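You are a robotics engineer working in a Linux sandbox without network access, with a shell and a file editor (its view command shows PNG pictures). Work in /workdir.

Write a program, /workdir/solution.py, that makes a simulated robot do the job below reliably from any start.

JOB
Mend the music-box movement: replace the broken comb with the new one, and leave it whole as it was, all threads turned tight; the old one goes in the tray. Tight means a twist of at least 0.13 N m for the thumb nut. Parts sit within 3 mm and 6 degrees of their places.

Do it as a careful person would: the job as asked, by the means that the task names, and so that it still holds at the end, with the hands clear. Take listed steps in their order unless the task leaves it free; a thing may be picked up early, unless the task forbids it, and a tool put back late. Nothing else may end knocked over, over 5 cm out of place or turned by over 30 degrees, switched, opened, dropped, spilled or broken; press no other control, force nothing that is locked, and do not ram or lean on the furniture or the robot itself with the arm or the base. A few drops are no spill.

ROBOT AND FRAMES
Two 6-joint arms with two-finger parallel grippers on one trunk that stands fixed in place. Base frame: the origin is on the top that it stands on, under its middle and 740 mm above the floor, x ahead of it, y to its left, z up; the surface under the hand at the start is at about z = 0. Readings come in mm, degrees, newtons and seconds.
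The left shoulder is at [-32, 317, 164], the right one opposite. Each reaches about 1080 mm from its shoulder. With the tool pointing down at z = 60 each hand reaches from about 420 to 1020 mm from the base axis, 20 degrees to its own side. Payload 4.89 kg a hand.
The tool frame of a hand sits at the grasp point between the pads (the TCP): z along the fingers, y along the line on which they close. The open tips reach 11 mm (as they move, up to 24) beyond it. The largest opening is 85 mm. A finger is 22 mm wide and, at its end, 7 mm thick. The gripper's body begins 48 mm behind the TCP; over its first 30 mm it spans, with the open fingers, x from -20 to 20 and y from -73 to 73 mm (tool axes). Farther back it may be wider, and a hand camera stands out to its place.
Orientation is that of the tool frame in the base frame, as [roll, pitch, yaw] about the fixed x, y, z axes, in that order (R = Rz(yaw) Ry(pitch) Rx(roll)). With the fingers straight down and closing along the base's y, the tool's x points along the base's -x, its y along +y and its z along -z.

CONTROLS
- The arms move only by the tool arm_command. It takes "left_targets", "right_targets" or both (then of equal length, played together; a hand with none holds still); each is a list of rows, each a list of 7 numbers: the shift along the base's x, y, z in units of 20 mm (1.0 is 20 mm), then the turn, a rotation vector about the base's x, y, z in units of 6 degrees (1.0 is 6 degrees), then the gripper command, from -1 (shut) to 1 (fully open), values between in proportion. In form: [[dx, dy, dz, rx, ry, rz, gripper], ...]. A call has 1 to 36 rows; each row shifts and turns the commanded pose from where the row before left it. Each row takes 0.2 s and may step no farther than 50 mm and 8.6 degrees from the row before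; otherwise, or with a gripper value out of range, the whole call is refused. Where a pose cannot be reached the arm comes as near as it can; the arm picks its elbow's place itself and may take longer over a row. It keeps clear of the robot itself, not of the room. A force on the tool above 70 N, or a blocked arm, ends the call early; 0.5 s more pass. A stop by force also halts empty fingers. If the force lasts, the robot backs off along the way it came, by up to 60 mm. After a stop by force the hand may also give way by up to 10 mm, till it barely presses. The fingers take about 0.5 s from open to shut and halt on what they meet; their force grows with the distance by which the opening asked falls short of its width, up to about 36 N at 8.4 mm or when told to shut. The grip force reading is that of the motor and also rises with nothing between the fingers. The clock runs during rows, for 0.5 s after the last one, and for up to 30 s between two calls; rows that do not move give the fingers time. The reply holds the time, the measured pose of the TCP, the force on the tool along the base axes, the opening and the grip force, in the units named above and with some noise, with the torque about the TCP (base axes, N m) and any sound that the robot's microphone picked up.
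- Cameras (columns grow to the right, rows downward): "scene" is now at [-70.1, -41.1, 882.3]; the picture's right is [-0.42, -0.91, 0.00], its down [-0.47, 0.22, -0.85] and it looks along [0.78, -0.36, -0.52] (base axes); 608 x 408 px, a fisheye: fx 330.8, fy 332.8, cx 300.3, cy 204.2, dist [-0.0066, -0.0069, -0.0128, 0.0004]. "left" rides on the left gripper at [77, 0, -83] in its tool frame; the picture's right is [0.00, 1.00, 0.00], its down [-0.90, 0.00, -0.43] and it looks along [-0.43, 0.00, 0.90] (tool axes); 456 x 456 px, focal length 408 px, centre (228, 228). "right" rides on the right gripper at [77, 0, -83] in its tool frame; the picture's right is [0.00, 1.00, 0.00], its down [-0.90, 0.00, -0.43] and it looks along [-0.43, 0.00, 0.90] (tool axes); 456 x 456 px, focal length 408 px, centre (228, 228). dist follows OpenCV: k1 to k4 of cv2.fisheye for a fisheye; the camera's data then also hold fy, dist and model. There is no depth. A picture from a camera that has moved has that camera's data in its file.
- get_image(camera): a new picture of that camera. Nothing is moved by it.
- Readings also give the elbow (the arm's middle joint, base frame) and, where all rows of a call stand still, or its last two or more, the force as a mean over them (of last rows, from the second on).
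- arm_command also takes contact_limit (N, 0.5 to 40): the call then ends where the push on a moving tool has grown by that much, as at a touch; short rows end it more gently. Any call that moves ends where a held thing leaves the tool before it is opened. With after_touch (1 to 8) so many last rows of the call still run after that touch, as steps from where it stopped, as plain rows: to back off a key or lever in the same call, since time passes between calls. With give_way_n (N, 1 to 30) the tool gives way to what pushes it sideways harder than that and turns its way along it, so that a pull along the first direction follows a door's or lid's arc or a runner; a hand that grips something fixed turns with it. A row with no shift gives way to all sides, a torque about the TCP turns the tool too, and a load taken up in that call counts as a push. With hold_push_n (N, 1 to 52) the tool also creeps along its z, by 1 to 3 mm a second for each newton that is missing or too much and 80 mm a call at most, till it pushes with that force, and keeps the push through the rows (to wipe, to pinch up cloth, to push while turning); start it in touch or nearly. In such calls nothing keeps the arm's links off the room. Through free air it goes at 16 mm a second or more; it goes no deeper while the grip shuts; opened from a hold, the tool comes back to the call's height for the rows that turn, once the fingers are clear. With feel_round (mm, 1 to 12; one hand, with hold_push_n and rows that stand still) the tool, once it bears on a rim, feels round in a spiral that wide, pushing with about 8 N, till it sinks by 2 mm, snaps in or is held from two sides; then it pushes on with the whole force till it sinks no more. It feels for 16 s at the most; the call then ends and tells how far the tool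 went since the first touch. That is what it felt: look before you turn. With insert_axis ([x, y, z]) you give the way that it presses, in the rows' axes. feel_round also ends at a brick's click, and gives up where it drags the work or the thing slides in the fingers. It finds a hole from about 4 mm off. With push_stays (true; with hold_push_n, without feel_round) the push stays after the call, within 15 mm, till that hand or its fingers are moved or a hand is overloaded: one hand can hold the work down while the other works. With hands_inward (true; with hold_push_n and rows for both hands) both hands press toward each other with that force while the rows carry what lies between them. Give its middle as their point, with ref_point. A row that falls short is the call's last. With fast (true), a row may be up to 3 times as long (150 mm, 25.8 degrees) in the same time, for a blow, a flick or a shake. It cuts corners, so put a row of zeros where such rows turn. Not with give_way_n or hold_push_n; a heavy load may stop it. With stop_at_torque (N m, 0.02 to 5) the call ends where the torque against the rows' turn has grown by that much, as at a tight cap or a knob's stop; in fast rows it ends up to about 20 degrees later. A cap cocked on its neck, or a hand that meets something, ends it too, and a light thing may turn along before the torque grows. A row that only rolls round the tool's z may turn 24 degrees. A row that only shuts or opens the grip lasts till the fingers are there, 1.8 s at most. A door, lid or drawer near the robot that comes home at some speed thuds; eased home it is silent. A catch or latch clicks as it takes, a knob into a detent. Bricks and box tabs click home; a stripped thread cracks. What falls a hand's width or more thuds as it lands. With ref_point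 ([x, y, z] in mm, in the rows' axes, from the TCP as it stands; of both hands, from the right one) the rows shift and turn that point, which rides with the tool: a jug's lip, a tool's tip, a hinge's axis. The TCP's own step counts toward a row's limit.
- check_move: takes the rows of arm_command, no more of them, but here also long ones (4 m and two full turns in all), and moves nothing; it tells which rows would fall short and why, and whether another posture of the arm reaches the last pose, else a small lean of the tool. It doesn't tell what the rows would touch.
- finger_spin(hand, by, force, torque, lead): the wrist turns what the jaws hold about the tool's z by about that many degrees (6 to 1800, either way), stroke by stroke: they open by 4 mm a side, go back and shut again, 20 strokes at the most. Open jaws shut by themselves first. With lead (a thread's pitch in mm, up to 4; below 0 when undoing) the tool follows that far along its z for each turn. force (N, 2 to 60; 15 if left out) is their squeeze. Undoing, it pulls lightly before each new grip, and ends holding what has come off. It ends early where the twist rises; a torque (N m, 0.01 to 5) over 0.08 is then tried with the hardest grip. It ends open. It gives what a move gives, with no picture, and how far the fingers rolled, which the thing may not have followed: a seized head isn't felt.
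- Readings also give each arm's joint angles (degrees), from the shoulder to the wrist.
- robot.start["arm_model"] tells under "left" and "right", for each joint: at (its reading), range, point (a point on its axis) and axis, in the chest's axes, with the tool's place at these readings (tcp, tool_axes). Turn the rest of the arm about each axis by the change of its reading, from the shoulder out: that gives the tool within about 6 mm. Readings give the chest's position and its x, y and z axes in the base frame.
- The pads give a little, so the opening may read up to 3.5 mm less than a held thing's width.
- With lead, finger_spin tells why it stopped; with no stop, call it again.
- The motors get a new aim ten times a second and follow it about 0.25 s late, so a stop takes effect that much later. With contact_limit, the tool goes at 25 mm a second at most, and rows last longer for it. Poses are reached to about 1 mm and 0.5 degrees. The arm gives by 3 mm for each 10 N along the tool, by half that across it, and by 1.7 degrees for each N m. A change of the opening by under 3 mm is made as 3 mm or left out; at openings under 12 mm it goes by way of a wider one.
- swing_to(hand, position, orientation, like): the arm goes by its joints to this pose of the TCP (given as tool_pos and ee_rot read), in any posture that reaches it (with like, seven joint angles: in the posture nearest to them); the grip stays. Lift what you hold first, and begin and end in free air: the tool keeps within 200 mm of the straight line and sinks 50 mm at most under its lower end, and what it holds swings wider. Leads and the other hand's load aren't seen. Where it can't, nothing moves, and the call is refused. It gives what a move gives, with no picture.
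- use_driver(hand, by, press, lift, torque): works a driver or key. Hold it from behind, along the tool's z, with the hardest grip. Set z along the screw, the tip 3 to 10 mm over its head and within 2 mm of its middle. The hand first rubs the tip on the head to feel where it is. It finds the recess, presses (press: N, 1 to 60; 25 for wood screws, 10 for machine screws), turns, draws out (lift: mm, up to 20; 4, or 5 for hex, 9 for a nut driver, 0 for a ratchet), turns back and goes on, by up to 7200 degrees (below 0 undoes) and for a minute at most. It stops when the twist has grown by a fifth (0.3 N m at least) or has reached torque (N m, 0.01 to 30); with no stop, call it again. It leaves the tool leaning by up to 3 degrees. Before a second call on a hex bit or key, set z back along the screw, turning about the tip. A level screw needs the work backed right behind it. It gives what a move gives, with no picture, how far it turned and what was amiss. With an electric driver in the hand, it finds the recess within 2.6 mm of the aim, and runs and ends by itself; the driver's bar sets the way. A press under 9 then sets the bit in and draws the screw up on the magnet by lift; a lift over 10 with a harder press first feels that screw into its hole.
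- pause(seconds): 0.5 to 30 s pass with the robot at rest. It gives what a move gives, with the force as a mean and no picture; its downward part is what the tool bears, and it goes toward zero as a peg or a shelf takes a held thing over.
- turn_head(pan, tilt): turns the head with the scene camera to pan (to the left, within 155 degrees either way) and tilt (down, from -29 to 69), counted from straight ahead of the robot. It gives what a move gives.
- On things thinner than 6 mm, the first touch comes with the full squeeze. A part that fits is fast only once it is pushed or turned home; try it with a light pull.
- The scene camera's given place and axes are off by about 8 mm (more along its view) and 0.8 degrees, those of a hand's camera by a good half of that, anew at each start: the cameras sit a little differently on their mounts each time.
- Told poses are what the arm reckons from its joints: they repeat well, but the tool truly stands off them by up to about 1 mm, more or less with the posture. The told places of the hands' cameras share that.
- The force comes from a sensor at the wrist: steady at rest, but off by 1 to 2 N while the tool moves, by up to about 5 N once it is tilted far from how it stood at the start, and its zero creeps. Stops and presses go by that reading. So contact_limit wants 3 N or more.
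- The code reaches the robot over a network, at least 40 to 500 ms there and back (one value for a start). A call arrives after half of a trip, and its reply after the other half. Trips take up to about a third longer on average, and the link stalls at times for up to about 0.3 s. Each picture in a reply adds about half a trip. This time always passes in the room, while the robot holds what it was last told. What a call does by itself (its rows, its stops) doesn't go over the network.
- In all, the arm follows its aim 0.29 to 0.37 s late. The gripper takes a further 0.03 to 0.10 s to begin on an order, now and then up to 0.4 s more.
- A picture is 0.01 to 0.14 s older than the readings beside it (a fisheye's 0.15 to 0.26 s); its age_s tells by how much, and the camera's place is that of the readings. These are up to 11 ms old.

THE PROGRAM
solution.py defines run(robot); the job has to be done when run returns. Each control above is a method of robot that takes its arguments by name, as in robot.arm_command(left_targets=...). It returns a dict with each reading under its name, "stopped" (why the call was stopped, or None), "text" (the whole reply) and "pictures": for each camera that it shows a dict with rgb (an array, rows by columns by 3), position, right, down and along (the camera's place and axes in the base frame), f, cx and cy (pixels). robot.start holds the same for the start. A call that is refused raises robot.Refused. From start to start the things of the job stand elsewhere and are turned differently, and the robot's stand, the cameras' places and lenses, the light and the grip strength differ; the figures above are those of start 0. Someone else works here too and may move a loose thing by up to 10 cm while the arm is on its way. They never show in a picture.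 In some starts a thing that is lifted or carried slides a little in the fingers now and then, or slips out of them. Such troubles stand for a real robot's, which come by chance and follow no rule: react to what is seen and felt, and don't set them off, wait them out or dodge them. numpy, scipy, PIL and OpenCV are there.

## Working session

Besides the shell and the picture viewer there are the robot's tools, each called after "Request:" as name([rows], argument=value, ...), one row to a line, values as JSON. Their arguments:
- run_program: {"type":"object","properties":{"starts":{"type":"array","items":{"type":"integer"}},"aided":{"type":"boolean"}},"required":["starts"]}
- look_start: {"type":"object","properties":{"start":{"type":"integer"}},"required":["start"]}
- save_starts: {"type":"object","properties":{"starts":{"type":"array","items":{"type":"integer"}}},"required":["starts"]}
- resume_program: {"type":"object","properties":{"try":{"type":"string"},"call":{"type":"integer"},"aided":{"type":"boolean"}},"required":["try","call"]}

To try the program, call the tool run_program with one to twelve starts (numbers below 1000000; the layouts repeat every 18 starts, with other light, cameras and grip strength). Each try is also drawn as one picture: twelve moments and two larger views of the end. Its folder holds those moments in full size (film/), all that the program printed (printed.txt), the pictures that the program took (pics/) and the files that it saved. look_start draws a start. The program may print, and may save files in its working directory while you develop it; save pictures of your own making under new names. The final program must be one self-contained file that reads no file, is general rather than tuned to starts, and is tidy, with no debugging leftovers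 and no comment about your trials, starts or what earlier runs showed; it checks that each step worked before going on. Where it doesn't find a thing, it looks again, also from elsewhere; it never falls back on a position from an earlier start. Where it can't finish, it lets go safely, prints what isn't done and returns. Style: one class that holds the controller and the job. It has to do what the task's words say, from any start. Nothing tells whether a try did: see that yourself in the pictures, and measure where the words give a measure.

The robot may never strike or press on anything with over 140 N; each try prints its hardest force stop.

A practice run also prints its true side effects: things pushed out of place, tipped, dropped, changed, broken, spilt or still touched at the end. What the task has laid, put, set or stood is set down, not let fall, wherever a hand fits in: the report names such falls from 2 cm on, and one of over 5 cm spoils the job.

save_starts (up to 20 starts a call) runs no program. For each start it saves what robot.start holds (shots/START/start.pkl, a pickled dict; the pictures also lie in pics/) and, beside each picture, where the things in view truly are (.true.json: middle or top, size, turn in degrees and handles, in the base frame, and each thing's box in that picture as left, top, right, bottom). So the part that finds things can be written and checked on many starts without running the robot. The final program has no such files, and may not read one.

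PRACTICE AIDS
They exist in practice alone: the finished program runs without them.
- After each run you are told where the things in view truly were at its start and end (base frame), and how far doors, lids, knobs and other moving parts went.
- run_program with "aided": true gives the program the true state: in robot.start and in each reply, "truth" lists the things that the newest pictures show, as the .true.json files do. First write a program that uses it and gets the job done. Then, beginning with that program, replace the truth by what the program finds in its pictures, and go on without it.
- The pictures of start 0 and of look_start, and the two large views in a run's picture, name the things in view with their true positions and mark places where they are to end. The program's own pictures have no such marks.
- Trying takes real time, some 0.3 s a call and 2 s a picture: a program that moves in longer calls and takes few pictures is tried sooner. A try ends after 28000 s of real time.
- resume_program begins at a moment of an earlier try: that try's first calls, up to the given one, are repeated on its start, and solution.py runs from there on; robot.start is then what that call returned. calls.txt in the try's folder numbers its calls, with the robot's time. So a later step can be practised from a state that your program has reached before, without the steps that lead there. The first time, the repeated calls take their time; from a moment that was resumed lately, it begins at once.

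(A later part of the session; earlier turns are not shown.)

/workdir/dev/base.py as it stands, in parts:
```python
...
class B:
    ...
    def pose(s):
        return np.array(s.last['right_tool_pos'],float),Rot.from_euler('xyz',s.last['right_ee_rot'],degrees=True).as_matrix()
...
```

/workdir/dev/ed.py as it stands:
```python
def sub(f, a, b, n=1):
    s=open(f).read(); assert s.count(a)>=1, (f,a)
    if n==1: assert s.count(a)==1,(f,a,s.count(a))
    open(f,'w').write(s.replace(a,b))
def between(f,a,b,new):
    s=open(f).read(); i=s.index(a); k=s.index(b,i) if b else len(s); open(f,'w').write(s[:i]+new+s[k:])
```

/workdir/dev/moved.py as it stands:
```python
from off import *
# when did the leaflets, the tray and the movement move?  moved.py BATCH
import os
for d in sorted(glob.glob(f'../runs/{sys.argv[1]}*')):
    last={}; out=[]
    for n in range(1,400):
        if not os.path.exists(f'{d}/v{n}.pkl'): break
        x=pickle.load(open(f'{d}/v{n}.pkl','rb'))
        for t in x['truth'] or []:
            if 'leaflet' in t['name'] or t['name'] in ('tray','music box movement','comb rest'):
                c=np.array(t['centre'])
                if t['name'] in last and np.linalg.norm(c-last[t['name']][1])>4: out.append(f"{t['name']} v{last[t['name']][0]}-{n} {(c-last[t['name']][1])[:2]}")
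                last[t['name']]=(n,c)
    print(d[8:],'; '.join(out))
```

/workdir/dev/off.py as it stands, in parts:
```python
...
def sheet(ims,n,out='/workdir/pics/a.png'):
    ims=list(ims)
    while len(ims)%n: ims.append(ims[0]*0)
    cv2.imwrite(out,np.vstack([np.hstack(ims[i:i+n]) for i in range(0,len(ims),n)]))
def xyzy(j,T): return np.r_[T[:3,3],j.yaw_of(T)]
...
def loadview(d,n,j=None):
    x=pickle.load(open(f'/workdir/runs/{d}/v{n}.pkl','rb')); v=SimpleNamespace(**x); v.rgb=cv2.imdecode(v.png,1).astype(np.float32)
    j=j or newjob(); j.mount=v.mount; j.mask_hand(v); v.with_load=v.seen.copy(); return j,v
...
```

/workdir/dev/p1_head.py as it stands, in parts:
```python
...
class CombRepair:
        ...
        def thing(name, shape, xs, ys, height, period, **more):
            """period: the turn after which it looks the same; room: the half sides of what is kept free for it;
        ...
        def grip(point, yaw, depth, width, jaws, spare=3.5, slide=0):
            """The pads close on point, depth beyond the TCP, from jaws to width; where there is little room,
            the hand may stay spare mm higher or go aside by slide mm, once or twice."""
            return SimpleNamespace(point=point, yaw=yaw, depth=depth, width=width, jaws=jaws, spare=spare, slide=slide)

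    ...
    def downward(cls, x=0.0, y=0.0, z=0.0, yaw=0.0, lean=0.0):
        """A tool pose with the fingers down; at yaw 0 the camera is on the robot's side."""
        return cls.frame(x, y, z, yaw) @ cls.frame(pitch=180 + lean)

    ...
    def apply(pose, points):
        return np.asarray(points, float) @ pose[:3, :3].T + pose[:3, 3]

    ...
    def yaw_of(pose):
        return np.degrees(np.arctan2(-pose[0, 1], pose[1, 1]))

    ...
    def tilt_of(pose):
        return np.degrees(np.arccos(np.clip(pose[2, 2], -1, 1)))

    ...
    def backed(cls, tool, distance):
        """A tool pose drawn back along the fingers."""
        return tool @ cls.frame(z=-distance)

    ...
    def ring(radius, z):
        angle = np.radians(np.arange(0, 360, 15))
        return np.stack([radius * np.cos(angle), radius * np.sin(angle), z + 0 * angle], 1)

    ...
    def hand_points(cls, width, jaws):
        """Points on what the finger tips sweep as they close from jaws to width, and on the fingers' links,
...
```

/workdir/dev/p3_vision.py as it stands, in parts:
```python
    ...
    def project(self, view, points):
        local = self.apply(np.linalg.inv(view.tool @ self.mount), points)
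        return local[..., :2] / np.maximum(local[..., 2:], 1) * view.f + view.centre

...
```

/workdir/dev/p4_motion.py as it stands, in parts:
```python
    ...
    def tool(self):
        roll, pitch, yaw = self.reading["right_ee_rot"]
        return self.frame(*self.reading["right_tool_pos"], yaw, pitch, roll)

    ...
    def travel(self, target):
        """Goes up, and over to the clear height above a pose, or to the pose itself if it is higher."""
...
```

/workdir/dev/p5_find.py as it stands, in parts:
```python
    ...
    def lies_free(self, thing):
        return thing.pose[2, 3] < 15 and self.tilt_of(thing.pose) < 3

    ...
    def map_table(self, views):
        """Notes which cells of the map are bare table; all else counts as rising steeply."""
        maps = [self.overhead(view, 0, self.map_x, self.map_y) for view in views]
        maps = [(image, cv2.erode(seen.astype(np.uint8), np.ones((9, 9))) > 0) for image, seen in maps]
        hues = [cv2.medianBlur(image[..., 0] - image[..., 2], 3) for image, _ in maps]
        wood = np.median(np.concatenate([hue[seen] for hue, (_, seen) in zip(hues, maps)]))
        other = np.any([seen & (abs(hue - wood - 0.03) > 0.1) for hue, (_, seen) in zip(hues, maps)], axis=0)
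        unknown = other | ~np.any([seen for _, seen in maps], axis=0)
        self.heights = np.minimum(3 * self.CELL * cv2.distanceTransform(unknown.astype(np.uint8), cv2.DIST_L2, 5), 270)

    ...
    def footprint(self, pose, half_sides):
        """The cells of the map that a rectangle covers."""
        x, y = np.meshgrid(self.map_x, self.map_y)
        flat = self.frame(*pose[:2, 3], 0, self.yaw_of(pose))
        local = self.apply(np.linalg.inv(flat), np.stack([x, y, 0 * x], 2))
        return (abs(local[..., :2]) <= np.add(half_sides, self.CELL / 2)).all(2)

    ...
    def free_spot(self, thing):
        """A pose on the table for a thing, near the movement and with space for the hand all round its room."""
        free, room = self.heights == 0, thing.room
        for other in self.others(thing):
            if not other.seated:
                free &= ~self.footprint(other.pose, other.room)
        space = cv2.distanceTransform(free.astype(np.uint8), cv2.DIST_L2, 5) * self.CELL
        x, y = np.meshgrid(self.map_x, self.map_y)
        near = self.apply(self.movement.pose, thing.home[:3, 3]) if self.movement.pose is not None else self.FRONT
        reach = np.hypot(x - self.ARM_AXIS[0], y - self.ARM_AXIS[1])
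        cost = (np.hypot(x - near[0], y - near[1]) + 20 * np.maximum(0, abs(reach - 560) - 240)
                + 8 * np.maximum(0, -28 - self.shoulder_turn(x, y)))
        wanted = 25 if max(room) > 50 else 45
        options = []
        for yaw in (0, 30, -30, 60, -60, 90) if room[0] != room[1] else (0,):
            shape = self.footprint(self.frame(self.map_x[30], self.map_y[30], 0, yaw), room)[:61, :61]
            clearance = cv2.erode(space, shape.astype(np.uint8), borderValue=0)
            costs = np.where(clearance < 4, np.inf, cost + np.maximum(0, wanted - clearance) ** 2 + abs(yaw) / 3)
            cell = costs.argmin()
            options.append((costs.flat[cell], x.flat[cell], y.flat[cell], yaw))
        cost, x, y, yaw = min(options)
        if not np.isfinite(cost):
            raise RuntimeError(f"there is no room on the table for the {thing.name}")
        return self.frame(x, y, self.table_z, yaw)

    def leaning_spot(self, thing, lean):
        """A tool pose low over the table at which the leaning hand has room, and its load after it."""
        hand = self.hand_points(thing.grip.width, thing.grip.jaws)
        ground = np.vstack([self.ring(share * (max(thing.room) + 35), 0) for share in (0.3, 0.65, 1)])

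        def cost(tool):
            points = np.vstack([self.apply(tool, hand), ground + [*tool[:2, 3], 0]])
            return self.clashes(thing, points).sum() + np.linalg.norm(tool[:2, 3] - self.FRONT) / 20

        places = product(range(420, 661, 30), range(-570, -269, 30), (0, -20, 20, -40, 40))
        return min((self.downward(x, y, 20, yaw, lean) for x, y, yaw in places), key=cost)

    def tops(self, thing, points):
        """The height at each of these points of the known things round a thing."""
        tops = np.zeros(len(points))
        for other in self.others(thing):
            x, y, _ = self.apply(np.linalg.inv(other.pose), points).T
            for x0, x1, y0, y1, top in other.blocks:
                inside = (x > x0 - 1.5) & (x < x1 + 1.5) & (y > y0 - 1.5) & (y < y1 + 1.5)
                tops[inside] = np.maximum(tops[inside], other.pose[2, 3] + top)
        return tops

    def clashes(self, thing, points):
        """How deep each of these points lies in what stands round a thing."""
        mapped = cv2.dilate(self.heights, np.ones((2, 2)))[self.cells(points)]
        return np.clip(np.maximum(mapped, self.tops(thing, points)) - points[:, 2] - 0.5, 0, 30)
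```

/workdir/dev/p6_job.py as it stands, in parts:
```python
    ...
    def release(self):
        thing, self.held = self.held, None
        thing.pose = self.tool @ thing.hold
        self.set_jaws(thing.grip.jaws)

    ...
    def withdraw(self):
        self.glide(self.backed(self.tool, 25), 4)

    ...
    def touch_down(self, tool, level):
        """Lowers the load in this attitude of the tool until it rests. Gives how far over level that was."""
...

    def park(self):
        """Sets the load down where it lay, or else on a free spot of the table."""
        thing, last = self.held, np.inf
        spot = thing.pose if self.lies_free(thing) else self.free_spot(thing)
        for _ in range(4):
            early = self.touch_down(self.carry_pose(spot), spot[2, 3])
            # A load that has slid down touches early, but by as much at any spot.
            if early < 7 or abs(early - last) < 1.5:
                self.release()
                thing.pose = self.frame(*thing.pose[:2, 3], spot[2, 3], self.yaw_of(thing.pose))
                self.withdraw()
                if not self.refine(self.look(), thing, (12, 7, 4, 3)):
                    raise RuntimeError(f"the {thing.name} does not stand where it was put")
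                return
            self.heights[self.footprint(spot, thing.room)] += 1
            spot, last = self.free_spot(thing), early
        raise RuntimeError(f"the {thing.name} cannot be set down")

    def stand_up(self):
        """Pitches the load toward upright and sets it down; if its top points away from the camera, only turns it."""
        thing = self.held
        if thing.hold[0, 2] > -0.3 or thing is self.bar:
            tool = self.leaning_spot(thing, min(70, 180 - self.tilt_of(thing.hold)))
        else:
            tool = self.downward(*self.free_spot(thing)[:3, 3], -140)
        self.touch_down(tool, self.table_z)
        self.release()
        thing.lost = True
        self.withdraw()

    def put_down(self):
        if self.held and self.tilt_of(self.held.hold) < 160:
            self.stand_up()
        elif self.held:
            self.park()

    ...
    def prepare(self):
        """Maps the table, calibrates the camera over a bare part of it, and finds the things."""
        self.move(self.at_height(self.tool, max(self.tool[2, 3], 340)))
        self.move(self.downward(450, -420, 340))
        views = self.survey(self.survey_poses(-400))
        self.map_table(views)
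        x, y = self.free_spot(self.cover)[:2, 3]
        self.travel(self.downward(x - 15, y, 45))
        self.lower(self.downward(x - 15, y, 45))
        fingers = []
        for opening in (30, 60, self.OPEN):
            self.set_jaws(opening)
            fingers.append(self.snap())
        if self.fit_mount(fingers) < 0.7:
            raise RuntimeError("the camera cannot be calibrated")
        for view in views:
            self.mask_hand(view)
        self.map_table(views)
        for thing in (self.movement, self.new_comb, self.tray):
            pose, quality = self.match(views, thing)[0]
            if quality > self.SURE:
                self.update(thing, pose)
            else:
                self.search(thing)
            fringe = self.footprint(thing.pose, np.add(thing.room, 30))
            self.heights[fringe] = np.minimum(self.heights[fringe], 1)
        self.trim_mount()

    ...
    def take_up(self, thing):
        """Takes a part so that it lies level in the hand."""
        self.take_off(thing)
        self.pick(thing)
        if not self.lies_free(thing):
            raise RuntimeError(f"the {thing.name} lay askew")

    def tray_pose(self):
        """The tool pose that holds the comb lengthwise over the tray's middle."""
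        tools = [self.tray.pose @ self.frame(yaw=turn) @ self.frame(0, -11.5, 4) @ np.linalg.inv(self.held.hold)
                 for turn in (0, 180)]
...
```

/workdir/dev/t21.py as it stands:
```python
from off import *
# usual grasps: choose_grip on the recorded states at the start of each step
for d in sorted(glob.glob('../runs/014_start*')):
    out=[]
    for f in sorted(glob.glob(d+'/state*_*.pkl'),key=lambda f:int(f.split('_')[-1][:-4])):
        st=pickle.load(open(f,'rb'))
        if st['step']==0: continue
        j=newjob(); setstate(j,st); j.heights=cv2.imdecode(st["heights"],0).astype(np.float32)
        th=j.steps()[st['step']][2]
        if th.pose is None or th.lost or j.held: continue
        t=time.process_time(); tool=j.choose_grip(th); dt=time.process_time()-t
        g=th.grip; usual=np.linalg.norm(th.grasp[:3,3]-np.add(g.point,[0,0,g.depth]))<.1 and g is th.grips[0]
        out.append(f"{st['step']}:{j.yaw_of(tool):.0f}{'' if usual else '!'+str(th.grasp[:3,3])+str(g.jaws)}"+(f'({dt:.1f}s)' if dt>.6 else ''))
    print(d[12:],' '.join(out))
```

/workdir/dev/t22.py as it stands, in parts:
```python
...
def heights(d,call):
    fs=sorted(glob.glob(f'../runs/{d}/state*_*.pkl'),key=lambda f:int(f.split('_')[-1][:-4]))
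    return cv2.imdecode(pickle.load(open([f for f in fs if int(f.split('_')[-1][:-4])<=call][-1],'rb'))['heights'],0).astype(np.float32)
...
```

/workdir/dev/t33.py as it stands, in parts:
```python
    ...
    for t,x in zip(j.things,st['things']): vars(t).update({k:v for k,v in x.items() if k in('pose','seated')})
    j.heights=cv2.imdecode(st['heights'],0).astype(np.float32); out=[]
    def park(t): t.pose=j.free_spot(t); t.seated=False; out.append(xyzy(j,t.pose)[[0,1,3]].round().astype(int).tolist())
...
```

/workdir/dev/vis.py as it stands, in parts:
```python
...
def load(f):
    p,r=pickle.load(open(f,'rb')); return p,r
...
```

View /workdir/pics/a.png

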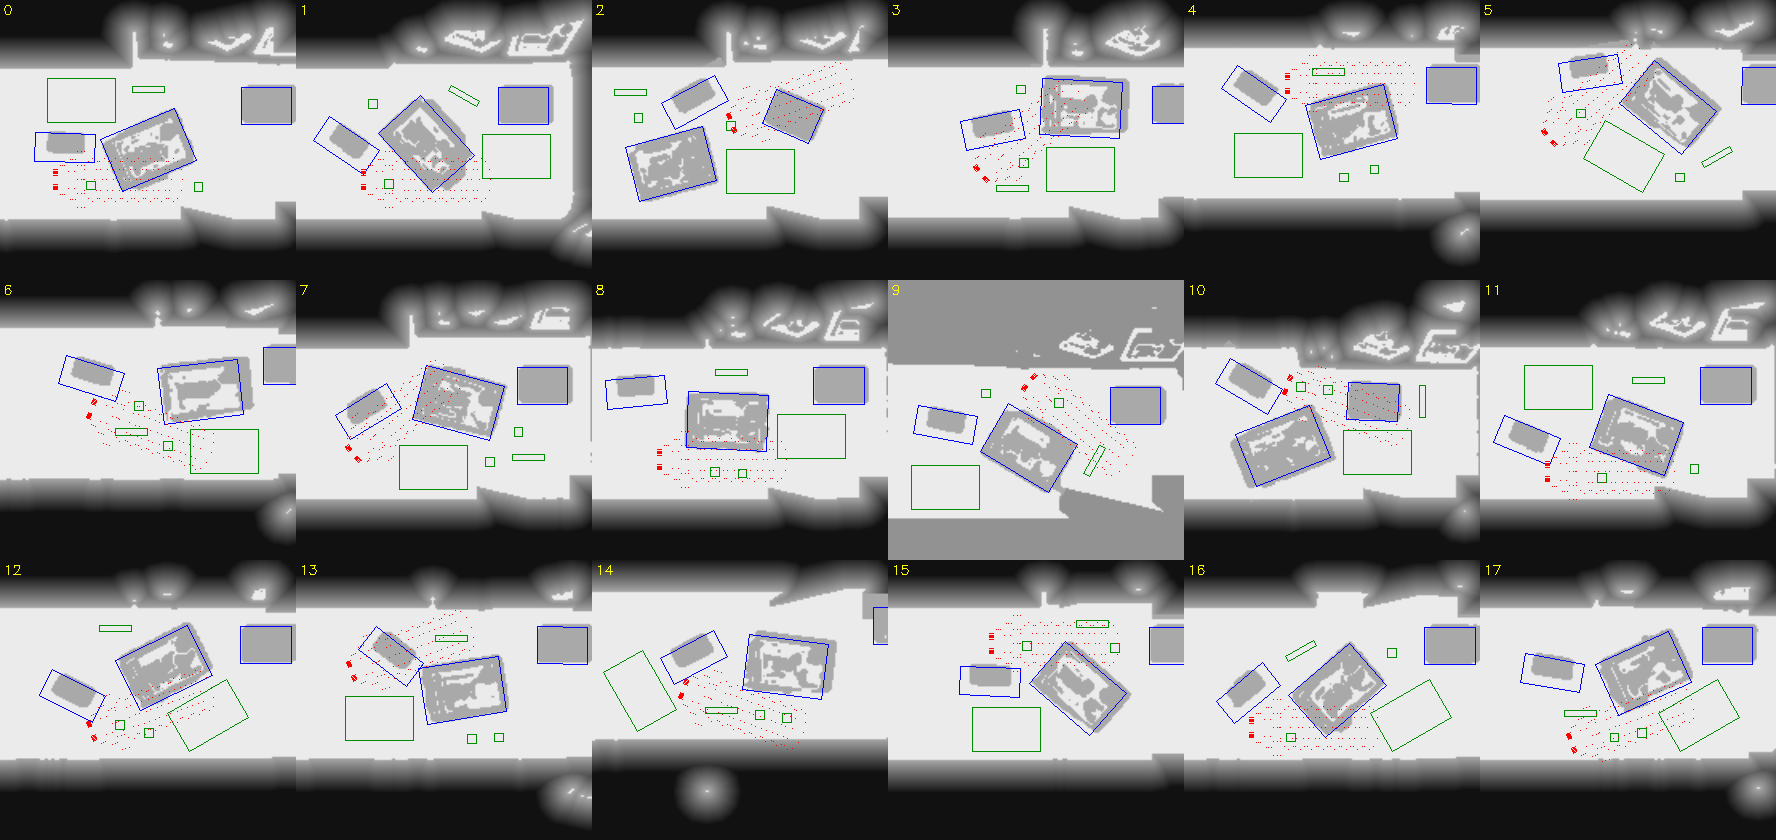

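```bash
cd /workdir/dev && python3 moved.py 019_start36 | cut -c1-700; grep -n -E "blocked|forearm|upper arm|wrist on" ../runs/019_start{36,39,41}/log.txt | sed -E 's/ +/ /g; s/ F\[.*STOP/ STOP/' | cut -c1-300 | head -12; python3 - <<'E'
from off import *
for n in (1,2,3):
    j,v=loadview('019_start36',n); print([t for t in v.truth if 'leaflet' in t['name']])
E
```

```text
019_start36 thread stand leaflet v28-29 [-53. -15.]; thread stand leaflet v45-46 [-21.  -7.]; thread stand leaflet v122-123 [-1.  5.]
../runs/019_start36/log.txt:245: #158 arm_co t536.7 [624.0, -259.3, 44.1] [179.6, 0.1, 48.2] STOP stopped in row 6 (right hand): the arm was blocked; the commanded pose is now the measured one
../runs/019_start36/log.txt:272: #175 arm_co t578.4 [630.1, -256.9, 44.3] [179.3, -0.5, 47.9] STOP stopped in row 11 (right hand): the arm was blocked (forearm on something outside); the commanded pose is now the measured one
../runs/019_start36/log.txt:464: #310 arm_co t903.3 [636.6, -243.0, 51.6] [-179.5, 0.4, -119.8] STOP stopped in row 3 (right hand): the arm was blocked (forearm on something outside); the commanded pose is now the measured one
../runs/019_start36/log.txt:487: #324 arm_co t932.8 [637.1, -240.7, 54.4] [-179.2, 0.1, -90.2] STOP stopped in row 4 (right hand): the arm was blocked (forearm on something outside); the commanded pose is now the measured one
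../runs/019_start36/log.txt:510: #338 arm_co t965.1 [638.2, -251.2, 58.9] [-179.0, -0.2, -60.4] STOP stopped in row 4 (right hand): the arm was blocked (forearm on something outside); the commanded pose is now the measured one
../runs/019_start36/log.txt:533: #352 arm_co t999.0 [643.2, -243.3, 64.9] [-179.4, 0.6, -119.9] STOP stopped in row 4 (right hand): the arm was blocked (forearm on something outside); the commanded pose is now the measured one
../runs/019_start39/log.txt:196: #123 arm_co t486.7 [674.0, -322.8, 130.5] [-178.2, -68.7, -141.7] STOP stopped in row 9 (right hand): the arm was blocked (upper arm on something outside); the commanded pose is now the measured one
../runs/019_start39/log.txt:197:TROUBLE RuntimeError('the hand was stopped: stopped in row 9 (right hand): the arm was blocked (upper arm on something outside); the commanded pose is now the measured one')
../runs/019_start41/log.txt:146: #87 arm_co t389.5 [638.7, -239.0, 126.4] [-179.8, -69.4, -139.9] STOP stopped in row 9 (right hand): the arm was blocked (upper arm on something outside); the commanded pose is now the measured one
../runs/019_start41/log.txt:147:TROUBLE RuntimeError('the hand was stopped: stopped in row 9 (right hand): the arm was blocked (upper arm on something outside); the commanded pose is now the measured one')
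../runs/019_start41/log.txt:199: #123 arm_co t482.0 [638.2, -234.2, 118.0] [-179.9, -69.1, -139.9] STOP stopped in row 9 (right hand): the arm was blocked (upper arm on something outside); the commanded pose is now the measured one
../runs/019_start41/log.txt:200:TROUBLE RuntimeError('the hand was stopped: stopped in row 9 (right hand): the arm was blocked (upper arm on something outside); the commanded pose is now the measured one')
[{'name': 'thread stand leaflet', 'centre': [380.0, -134.0, 133.0], 'size': [420.0, 193.0, 265.0], 'yaw': -180.0, 'tilt': 0, 'foot_top_z': [0.0, 265.0]}]
[{'name': 'thread stand leaflet', 'centre': [380.0, -134.0, 133.0], 'size': [420.0, 193.0, 265.0], 'yaw': -180.0, 'tilt': 0, 'foot_top_z': [0.0, 265.0]}]
[{'name': 'thread stand leaflet', 'centre': [380.0, -134.0, 133.0], 'size': [420.0, 193.0, 265.0], 'yaw': -180.0, 'tilt': 0, 'foot_top_z': [0.0, 265.0]}, {'name': 'music box leaflet', 'centre': [820.0, -119.0, 133.0], 'size': [420.0, 193.0, 265.0], 'yaw': -2.0, 'tilt': 0, 'foot_top_z': [0.0, 265.0]}]
```

```bash
cd /workdir/dev && python3 - <<'E'
from ed import *
between('p5_find.py','    def leaning_spot','    def tops','''    def leaning_spot(self, thing, lean):
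        """A tool pose low over the table at which the leaning hand has room, and its load after it."""
        hand = self.hand_points(thing.grip.width, thing.grip.jaws)
        ground = np.vstack([self.ring(share * (max(thing.room) + 35), 0) for share in (0.3, 0.65, 1)])

        def cost(tool):
            elbow_room = [self.ring(110, 80)[::2] + [*self.backed(tool, back)[:2, 3], 0] for back in (0, 240)]
            points = np.vstack([self.apply(tool, hand), ground + [*tool[:2, 3], 0], *elbow_room])
            return self.clashes(thing, points).sum() + np.linalg.norm(tool[:2, 3] - self.FRONT) / 50

        places = product(range(340, 661, 20), range(-560, -299, 20), range(-45, 31, 15))
        return min((self.downward(x, y, 15, yaw, lean) for x, y, yaw in places), key=cost)

''')
sub('p5_find.py','''        wanted = 25 if max(room) > 50 else 45
''','')
sub('p5_find.py','np.maximum(0, wanted - clearance)','np.maximum(0, 50 - clearance)')
E
time python3 t33.py; for b in 016 017 018; do python3 moved.py $b | grep leaflet | cut -c1-200; done
```

```text
0 [[876, -468, 0], [488, -532, 0], [572, -312, 0], [672, -272, 0]] gap 41 lean [ 440. -340.   15.   -0.] clash 71 ymax -270
1 [[828, -468, 0], [448, -316, 0], [492, -524, 0], [680, -296, -30]] gap 38 lean [ 420. -500.   15.   -0.] clash 71 ymax -430
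2 [[684, -492, 0], [376, -352, 0], [620, -376, 0], [356, -284, 0]] gap 27 lean [ 600. -360.   15.   15.] clash 71 ymax -238
3 [[736, -492, 0], [592, -472, 0], [592, -544, 0], [560, -284, 0]] gap 32 lean [ 460. -460.   15.  -15.] clash 71 ymax -401
4 [[460, -464, 0], [692, -500, 0], [772, -480, 0], [588, -244, 0]] gap 41 lean [ 340. -320.   15.  -15.] clash 72 ymax -261
5 [[552, -428, -30], [696, -484, 0], [820, -484, 0], [400, -340, 0]] gap 51 lean [ 340. -400.   15.   30.] clash 71 ymax -217
6 [[544, -460, 0], [744, -476, 0], [820, -468, 0], [600, -232, 0]] gap 40 lean [ 380. -320.   15.  -15.] clash 71 ymax -261
7 [[540, -520, 0], [684, -512, 0], [760, -520, 0], [848, -440, 0]] gap 34 lean [ 340. -320.   15.   -0.] clash 72 ymax -250
8 [[824, -468, 0], [576, -544, 0], [648, -548, 0], [608, -288, 0]] gap 40 lean [ 380. -400.   15.  -30.] clash 71 ymax -357
9 [[356, -564, 0], [500, -340, 0], [668, -352, 0], [528, -584, -30]] gap 54 lean [ 640. -340.   15.  -15.] clash 71 ymax -281
10 [[856, -480, 30], [700, -520, 0], [620, -336, 0], [628, -572, 0]] gap 131 lean [ 340. -400.   15.   -0.] clash 71 ymax -330
11 [[448, -320, 0], [540, -552, 0], [804, -524, 0], [672, -304, 0]] gap 36 lean [ 340. -520.   15.   15.] clash 81 ymax -398
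12 [[856, -460, 0], [676, -480, 0], [604, -496, 0], [524, -256, 30]] gap 42 lean [ 440. -300.   15.   15.] clash 71 ymax -178
13 [[408, -424, -30], [628, -256, 0], [752, -504, 0], [728, -244, 0]] gap 71 lean [ 400. -300.   15.   -0.] clash 102 ymax -230
14 [[336, -264, 90], [680, -452, 0], [748, -456, 0], [580, -420, -30]] gap 248 lean [ 500. -380.   15.   -0.] clash 71 ymax -310
15 [[348, -300, 90], [624, -468, 0], [836, -280, 0], [584, -268, 0]] gap 210 lean [ 560. -460.   15.   -0.] clash 71 ymax -390
16 [[856, -440, 90], [736, -488, 0], [784, -288, 0], [496, -500, 0]] gap 36 lean [ 500. -300.   15.   15.] clash 71 ymax -178
17 [[840, -440, 30], [676, -492, 0], [536, -452, 0], [552, -236, 0]] gap 35 lean [ 500. -460.   15.   -0.] clash 71 ymax -390
018_start39 thread stand leaflet v17-18 [2. 4.]; music box movement v50-51 [-5.  1.]
real	0m12.285s
user	0m11.604s
sys	0m0.512s
```

View /workdir/pics/a.png

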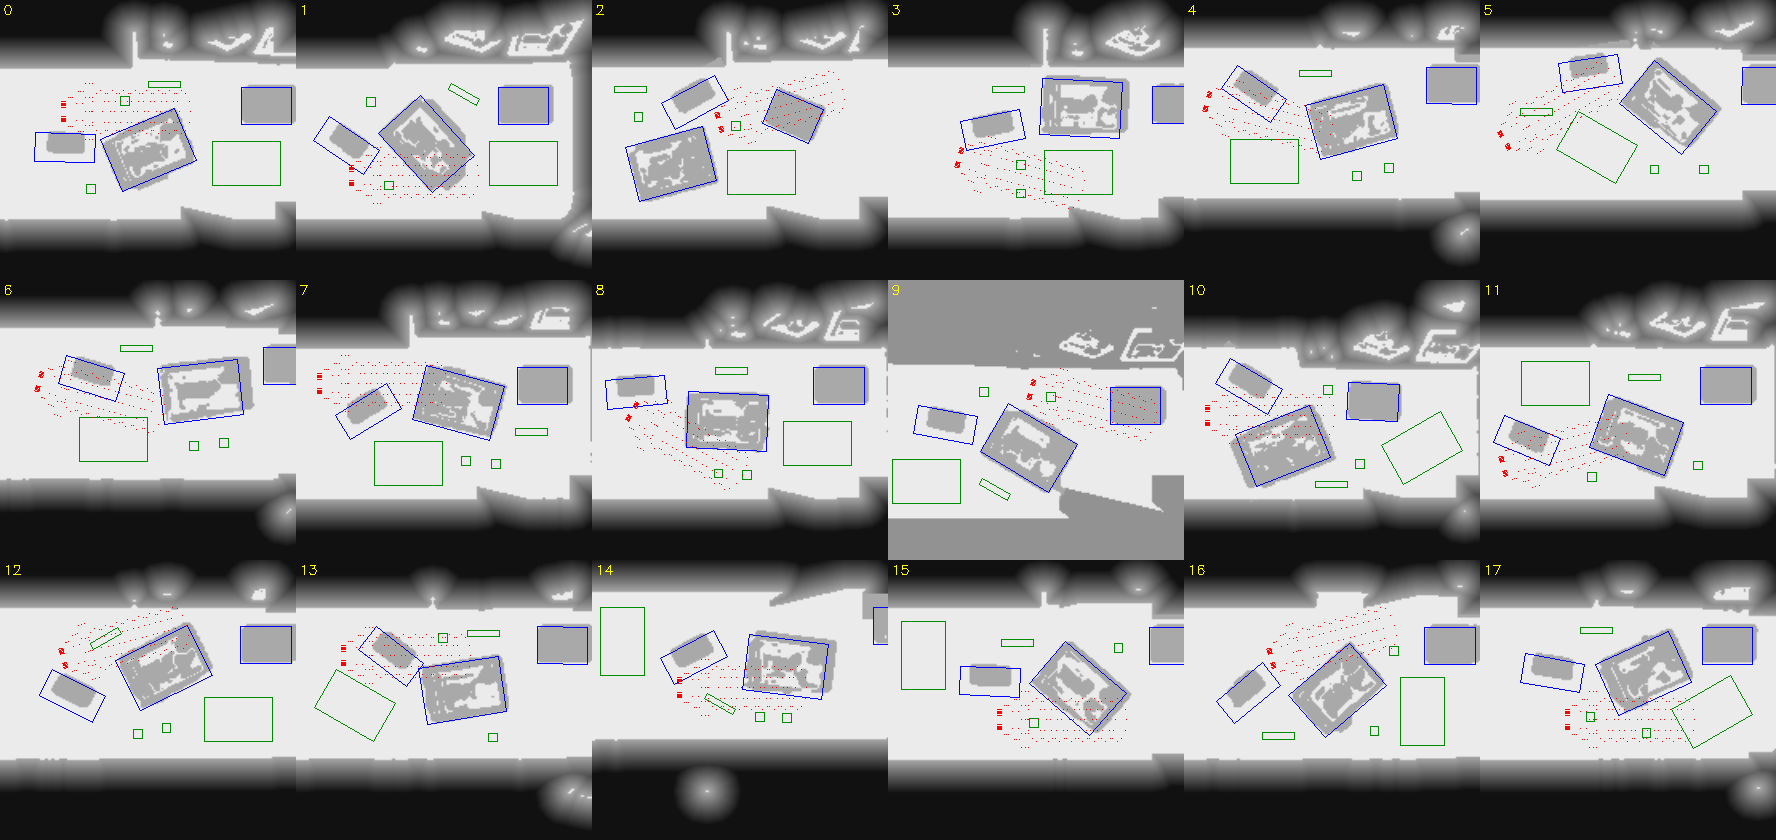

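```bash
cd /workdir/dev && awk '/view 16 /,/view 19 /' ../runs/018_start39/log.txt | sed -E 's/ +/ /g; s/\[ /[/g; s/arm_co //; s/stopped in row ([0-9]+) \(right hand\): the force on the tool changed.*/touch r\1/' | cut -c1-180; cat > t34.py <<'E'
from off import *
import os
# smallest leaflet moves
for d in sorted(glob.glob('../runs/01[3-9]_start*')):
    last={}; out=[]
    for n in range(1,400):
        if not os.path.exists(f'{d}/v{n}.pkl'): break
        x=pickle.load(open(f'{d}/v{n}.pkl','rb'))
        for t in x['truth'] or []:
            if 'leaflet' in t['name']:
                c=np.array(t['centre'])
                if t['name'] in last and np.linalg.norm(c-last[t['name']][1])>1.1: out.append(f"{t['name'][:6]} at {last[t['name']][1][:2]} yaw {t['yaw']} v{last[t['name']][0]}-{n} {(c-last[t['name']][1])[:2]} step {x['state']['step']} tool {x['tool'][:3,3].round()}")
                last[t['name']]=(n,c)
    if out: print(d[8:],'\n    '.join(out[:3]))
E
python3 t34.py
```

```text
 view 16 at [633.6 -331.1 163.5 -0.16]
 #56 t312.3 [654.7, -348.9, 164.1] [-179.5, 0.0, -80.0] F[-0.5, 0.9, 0.2] T[-0.15, -0.08, -0.03] o84.7 g0.1 
 view 17 at [654.7 -348.9 164.1 99.95]
 match [15, 16, 17] thumb nut at [651.65 -331.02 98.84] q 0.46 (7s) mid [546.13 -295.02 14.96] yaw 149 tilt 106 TRUE [([542.0, -293.0, 10.0], 47), ([742.0, -361.0, 61.0], 0)]
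 #58 t323.4 [654.7, -348.9, 163.9] [179.8, 0.2, -180.0] F[-0.3, 0.6, -0.6] T[-0.1, -0.05, -0.03] o84.7 g0.0 
 #59 t327.1 [549.3, -278.2, 163.7] [179.6, -0.3, 79.8] F[-0.6, -0.5, 1.0] T[0.08, -0.08, -0.01] o84.7 g0.1 
 view 18 at [549.3 -278.2 163.7 -100.15]
 #61 t330.9 [528.6, -294.7, 164.0] [-179.8, 0.2, -179.6] F[-1.5, 0.4, 0.0] T[-0.06, -0.22, -0.02] o84.7 g0.0 
 view 19 at [528.6 -294.7 164. 0.33]
013_start9 thread at [ 335. -175.] yaw 179.0 v1-2 [1. 1.] step 0 tool [ 674. -399.  391.]
015_start2 thread at [ 380. -134.] yaw -180.0 v93-94 [ 0. 10.] step 2 tool [ 417. -507.  118.]
015_start25 thread at [ 330. -134.] yaw -179.0 v18-19 [1. 6.] step 2 tool [ 455. -289.  118.]
    thread at [ 331. -126.] yaw -178.0 v29-30 [ 1. 16.] step 2 tool [ 612. -381.  119.]
015_start27 thread at [ 335. -175.] yaw 178.0 v1-2 [1. 1.] step 0 tool [ 674. -400.  392.]
018_start39 thread at [ 430. -134.] yaw -179.0 v17-18 [2. 4.] step 2 tool [ 549. -278.  164.]
019_start33 thread at [430. -84.] yaw -178.0 v36-37 [4. 8.] step 2 tool [ 679. -372.  118.]
    music  at [867. -73.] yaw 0.0 v36-37 [1. 3.] step 2 tool [ 679. -372.  118.]
019_start36 thread at [ 380. -134.] yaw 175.0 v28-29 [-53. -15.] step 2 tool [ 604. -280.  163.]
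    thread at [ 327. -149.] yaw 175.0 v35-36 [-2.  0.] step 2 tool [ 603. -279.  164.]
    thread at [ 325. -149.] yaw 174.0 v45-46 [-21.  -7.] step 2 tool [ 600. -262.  164.]
019_start37 thread at [ 280. -134.] yaw -180.0 v29-30 [1. 2.] step 2 tool [ 415. -285.   24.]
019_start39 thread at [ 430. -134.] yaw -179.0 v26-27 [2. 4.] step 2 tool [ 632. -276.  164.]
    music  at [ 865. -136.] yaw 0.0 v39-40 [1. 4.] step 2 tool [ 688. -356.  119.]
    thread at [ 432. -129.] yaw -179.0 v39-40 [-1.  1.] step 2 tool [ 688. -356.  119.]
019_start41 thread at [430. -84.] yaw 180.0 v26-27 [0. 2.] step 2 tool [ 675. -321.  119.]
    music  at [865. -86.] yaw -6.0 v26-27 [15. 38.] step 2 tool [ 675. -321.  119.]
    thread at [430. -81.] yaw -179.0 v98-99 [ 3. 11.] step 8 tool [ 674. -320.  119.]
```

```bash
cd /workdir/dev && python3 - <<'E'
from ed import *
sub('p5_find.py','np.minimum(3 * self.CELL * cv2','np.minimum(6 * self.CELL * cv2')
sub('p5_find.py','''        options = []
        for yaw in (0, 30''','''        wanted = 34 if max(room) > 50 else 45
        options = []
        for yaw in (0, 30''')
sub('p5_find.py','np.maximum(0, 50 - clearance)','np.maximum(0, wanted - clearance)')
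sub('t33.py',"astype(np.float32); out=[]","astype(np.float32); j.heights[j.heights>1]*=2; out=[]")
E
time python3 t33.py
```

```text
0 [[840, -484, 90], [488, -524, 0], [576, -316, 0], [480, -340, 0]] gap 35 lean [ 420. -500.   15.   -0.] clash 71 ymax -430
1 [[820, -460, 0], [452, -320, 0], [492, -520, 0], [680, -300, -30]] gap 30 lean [ 420. -500.   15.   -0.] clash 71 ymax -430
2 [[684, -492, 0], [376, -356, 0], [600, -380, 0], [356, -292, 0]] gap 27 lean [ 580. -360.   15.   -0.] clash 71 ymax -290
3 [[736, -492, 0], [596, -468, 0], [592, -284, 0], [568, -532, 0]] gap 32 lean [ 460. -480.   15.   -0.] clash 71 ymax -410
4 [[468, -464, 0], [660, -504, 0], [736, -484, 0], [620, -240, 0]] gap 33 lean [ 340. -320.   15.  -15.] clash 72 ymax -261
5 [[588, -440, -30], [724, -496, 0], [816, -480, 0], [448, -344, 0]] gap 38 lean [ 360. -420.   15.   30.] clash 71 ymax -237
6 [[552, -452, 0], [720, -472, 0], [792, -464, 0], [600, -232, 0]] gap 31 lean [ 360. -400.   15.   30.] clash 71 ymax -217
7 [[556, -524, 0], [696, -512, 0], [764, -516, 0], [844, -440, 0]] gap 34 lean [ 340. -440.   15.   -0.] clash 73 ymax -370
8 [[816, -460, 0], [568, -540, 0], [636, -544, 0], [608, -292, 0]] gap 32 lean [ 380. -400.   15.  -30.] clash 71 ymax -357
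9 [[376, -560, 0], [504, -344, 0], [688, -368, 0], [548, -592, -30]] gap 34 lean [ 660. -360.   15.  -15.] clash 71 ymax -301
10 [[748, -496, 0], [620, -336, 0], [552, -328, 0], [856, -364, 90]] gap 36 lean [ 340. -400.   15.   -0.] clash 71 ymax -330
11 [[448, -324, 0], [564, -556, 0], [796, -532, 0], [680, -312, 0]] gap 34 lean [ 340. -520.   15.   15.] clash 81 ymax -398
12 [[812, -440, 30], [664, -480, 0], [596, -492, 0], [548, -232, 0]] gap 36 lean [ 420. -300.   15.   -0.] clash 71 ymax -230
13 [[460, -468, 0], [700, -508, 0], [768, -504, 0], [648, -256, 0]] gap 35 lean [ 400. -340.   15.   -0.] clash 71 ymax -270
14 [[348, -276, 60], [680, -448, 0], [748, -456, 0], [584, -436, 0]] gap 216 lean [ 500. -400.   15.   -0.] clash 71 ymax -330
15 [[556, -484, 0], [608, -276, 0], [828, -280, 0], [772, -220, 0]] gap 27 lean [ 400. -300.   15.   -0.] clash 71 ymax -230
16 [[852, -440, 30], [528, -504, 0], [724, -504, 0], [552, -288, 30]] gap 37 lean [ 460. -300.   15.   -0.] clash 71 ymax -230
17 [[840, -440, 30], [672, -488, 0], [604, -504, 0], [512, -444, 0]] gap 35 lean [ 420. -440.   15.   15.] clash 71 ymax -318
real	0m12.121s
user	0m11.639s
sys	0m0.396s
```

View /workdir/pics/a.png

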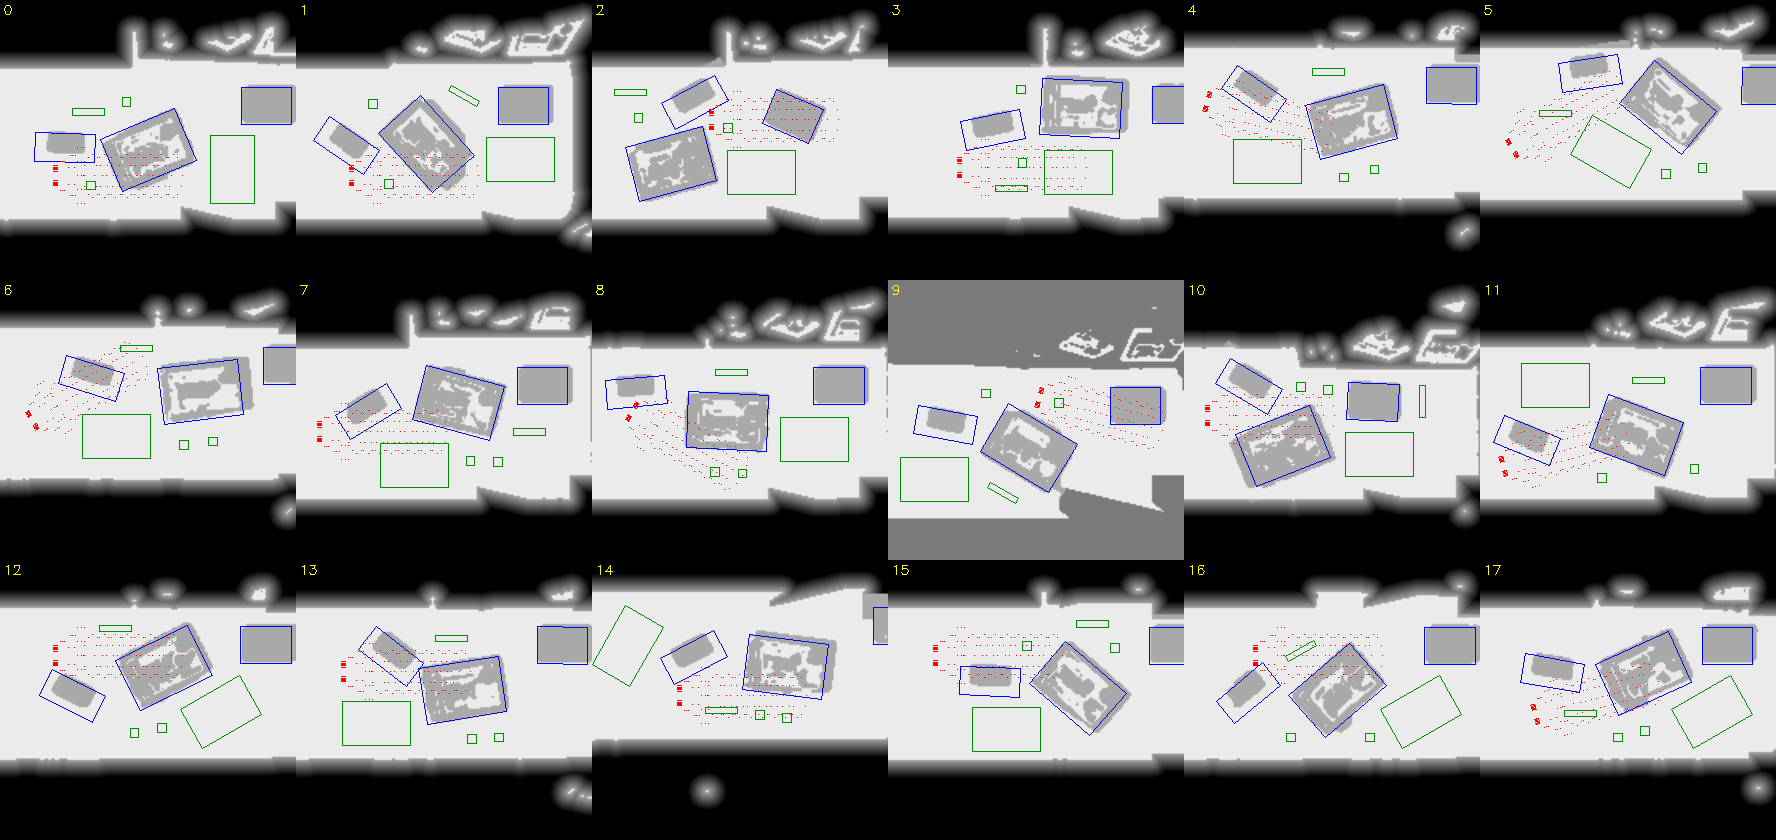

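```bash
cd /workdir/dev && python3 - <<'E'
from off import *
ims=[]
for d in ('019_start33','019_start36','019_start40','019_start41','019_start28','019_start29'):
    st=pickle.load(open(sorted(glob.glob(f'../runs/{d}/state1_*.pkl'))[0],'rb'))
    j,v=loadview(d,1); j.mount=st['mount']; P=st['things'][-1]['pose']
    im=cv2.resize(v.rgb[:,:,::-1].astype(np.uint8),None,fx=2.5,fy=2.5,interpolation=cv2.INTER_CUBIC)
    px=(j.project(v,j.apply(P,[(-75,-36,0),(75,-36,0),(75,36,0),(-75,36,0)]))+.5)*2.5
    cv2.polylines(im,[px.astype(np.int32)],True,(255,0,0))
    ims.append(cv2.getRectSubPix(im,(440,440),tuple(float(x) for x in px.mean(0))))
    print([t for t in v.truth if t['name']=='scrap'],xyzy(j,P))
sheet(ims,3)
E
```

```text
[{'name': 'scrap', 'top': [975.0, -275.0, 4.0], 'size': [119.0, 84.0], 'yaw': 0.0}] [ 513.99 -363.99   12.     -2.17]
[{'name': 'scrap', 'top': [925.0, -325.0, 4.0], 'size': [119.0, 84.0], 'yaw': 0.0}] [ 422.46 -429.41   12.     -1.55]
[{'name': 'scrap', 'top': [925.0, -275.0, 4.0], 'size': [119.0, 84.0], 'yaw': 0.0}] [ 434.82 -294.78   12.    -34.46]
[{'name': 'scrap', 'top': [975.0, -275.0, 4.0], 'size': [119.0, 84.0], 'yaw': 0.0}] [ 535.56 -243.66   12.      8.86]
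[{'name': 'scrap', 'top': [735.0, -365.0, 4.0], 'size': [119.0, 84.0], 'yaw': 177.0}] [ 422.63 -325.97   12.    -31.23]
[{'name': 'scrap', 'top': [875.0, -325.0, 4.0], 'size': [119.0, 84.0], 'yaw': 0.0}] [ 377.25 -461.62   12.    -22.24]
```

View /workdir/pics/a.png

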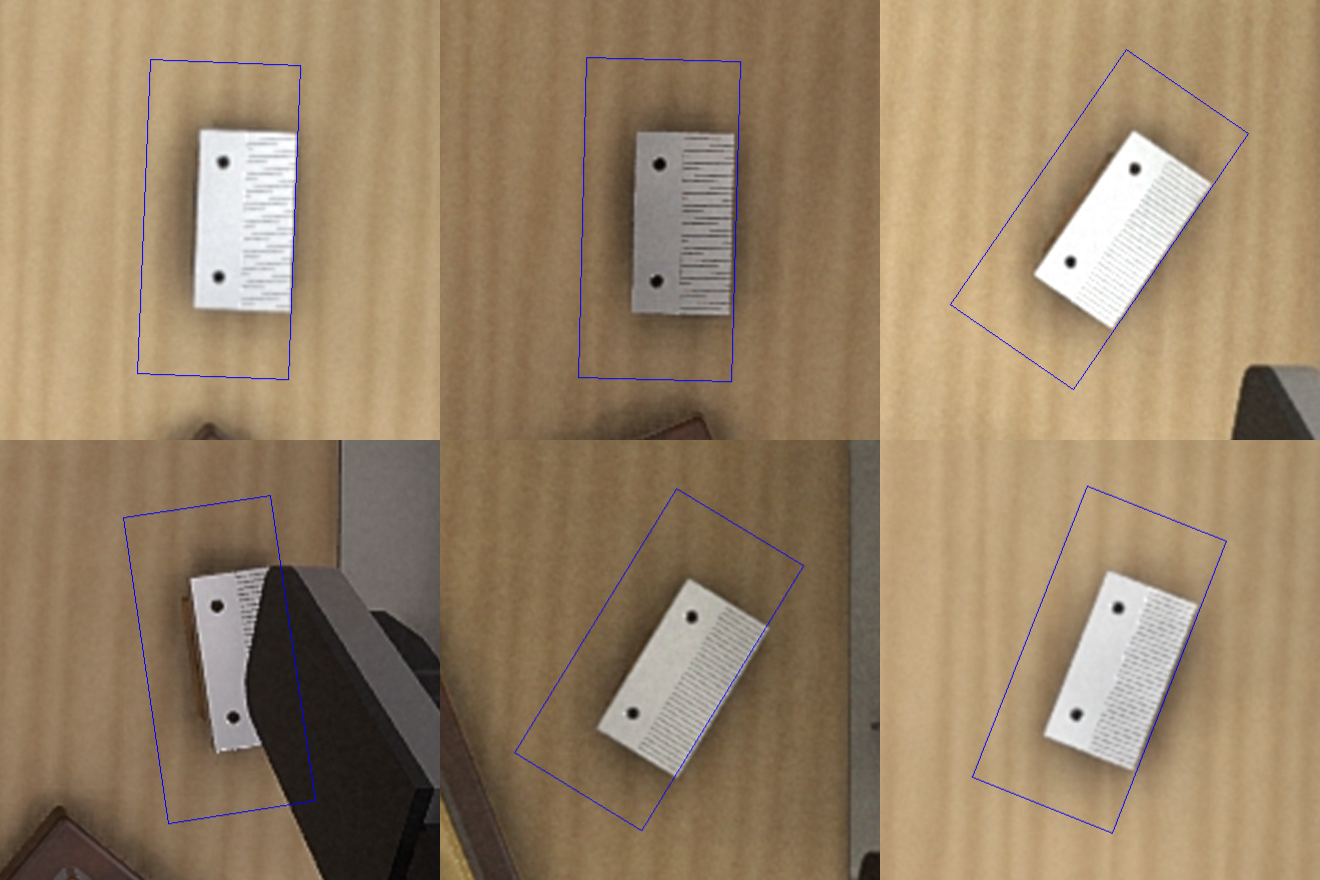

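```bash
cd /workdir/dev && python3 - <<'E'
from ed import *
sub('p6_job.py','np.minimum(self.heights[fringe], 1)','np.minimum(self.heights[fringe], max(1, thing.pose[2, 3]))')
between('p6_job.py','    def stand_up','    def put_down','''    def stand_up(self):
        """Pitches the load toward upright and sets it down; if its top points away from the camera, only turns it."""
        thing = self.held
        for _ in range(3):
            if thing.hold[0, 2] > -0.3 or thing is self.bar:
                tool = self.leaning_spot(thing, min(64, 180 - self.tilt_of(thing.hold)))
            else:
                tool = self.downward(*self.free_spot(thing)[:3, 3], -140)
            self.travel(self.downward(*tool[:3, 3], self.yaw_of(tool)))
            if self.touch_down(tool, self.table_z) < 10:
                break
            self.heights[self.footprint(tool, thing.room)] += 20
        self.release()
        thing.lost = True
        self.withdraw()

''')
sub('p6_job.py','''    def park(self):
        """Sets the load down where it lay, or else on a free spot of the table."""
        thing, last = self.held, np.inf
        spot = thing.pose if self.lies_free(thing) else self.free_spot(thing)
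''','''    def park(self, elsewhere=False):
        """Sets the load down where it lay, or else on a free spot of the table."""
        thing, last = self.held, np.inf
        spot = thing.pose if self.lies_free(thing) and not elsewhere else self.free_spot(thing)
''')
sub('p6_job.py','''        """Takes a part so that it lies level in the hand."""''','''        """Takes a part so that it lies level in the hand, and a nut so that it lies on the hand's axis."""''')
sub('p6_job.py','''            raise RuntimeError(f"the {thing.name} lay askew")
''','''            raise RuntimeError(f"the {thing.name} lay askew")
        if thing.period == 0 and np.hypot(*thing.hold[:2, 3]) > 1.5:
            self.park(elsewhere=True)
            raise RuntimeError("the thumb nut lay off the middle of the fingers")
''')
sub('p5_find.py','''            elbow_room = [self.ring(110, 80)[::2] + [*self.backed(tool, back)[:2, 3], 0] for back in (0, 240)]
            points = np.vstack([self.apply(tool, hand), ground + [*tool[:2, 3], 0], *elbow_room])''','''            margins = [self.ring(110, 80)[::2] + [*self.backed(tool, back)[:2, 3], 0] for back in (0, 240)]
            points = np.vstack([self.apply(tool, hand), ground + [*tool[:2, 3], 0], *margins])''')
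E
python3 t22.py 019_start42:25,26,27; python3 t21.py 2>&1 | tail -25; grep -h "^    hold" ../runs/01[6-9]*/log.txt | awk '{gsub(/[][]/," "); if ($4>24 && $4<29) print sqrt($2*$2+$3*$3)}' | sort -n | awk '{a[NR]=$1} END{print NR, a[int(NR*.5)], a[int(NR*.9)], a[int(NR*.97)], a[NR]}'
```

```text
019_start42:25,26,27 thumb nut 8s q0.58 bad 0.27 [ 769.18 -419.63   12.14] yaw 96 tilt 90 | truth [769.0, -419.0, 11.0] 6.0 90
   grip jaws 36 at [-15.5   0.   11. ] yaw -84 lean 0 drawback 0.0 clash 393.3 min clash 376.7
start11 1:-20 2:-20 3:-20
start14 1:-7 2:-7 3:-7 4:-7 5:82 6:118 7:-90![-0.  8. 15.]85 8:-60
start15 1:-41 2:-41 3:-41 4:-41 5:49 6:88 7:-0 8:1![-15.5  -0.   11. ]36
start16 1:41 2:41 3:41 3:57![ 2.5   4.33 26.5 ]36 3:57![ 2.5   4.33 26.5 ]36 3:57![ 2.5   4.33 26.5 ]36 3:57![ 2.5   4.33 26.5 ]36 3:57![ 2.5   4.33 26.5 ]36 3:57![ 2.5   4.33 26.5 ]36
start2 1:15 2:15 2:-73![-1.29  4.83 26.5 ]36 2:-73 2:-73 2:-73 2:-73 2:-73
start20 1:15 2:15 3:15 4:14 5:104 6:119 7:90![ 0.  0. 15.]85 8:-0 9:-0 10:-0
start21 1:-3 2:-3 3:-3 4:-3 5:86 5:86![  0.   -12.75   9.96]85
start3 1:-3 2:-3 3:-3 4:-3 4:83![-0. -4. 15.]85 4:83![-0. -4. 15.]85 4:83![ 0. -4. 15.]85 4:83![ 0. -4. 15.]85 4:83![ 0. -4. 15.]85 4:83![ 0. -4. 15.]85
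start4 1:15 2:15 3:15
start5 1:-39 2:-39 3:-40 4:-39 5:50 6:99 7:30 8:62![ 2.5   4.33 26.5 ]36 9:-0 10:-30
start6 1:7 2:7 3:7 4:6 5:96 6:73 7:-90![ 0.  4. 15.]85 8:-0 9:5 10:-0
start8 1:-3 2:-3 3:-3 4:-3 5:86 6:95 7:90![ 0.  0. 15.]85 8:0 9:-60 10:0
150 0.600333 1.42004 5.29779 23.0417
```

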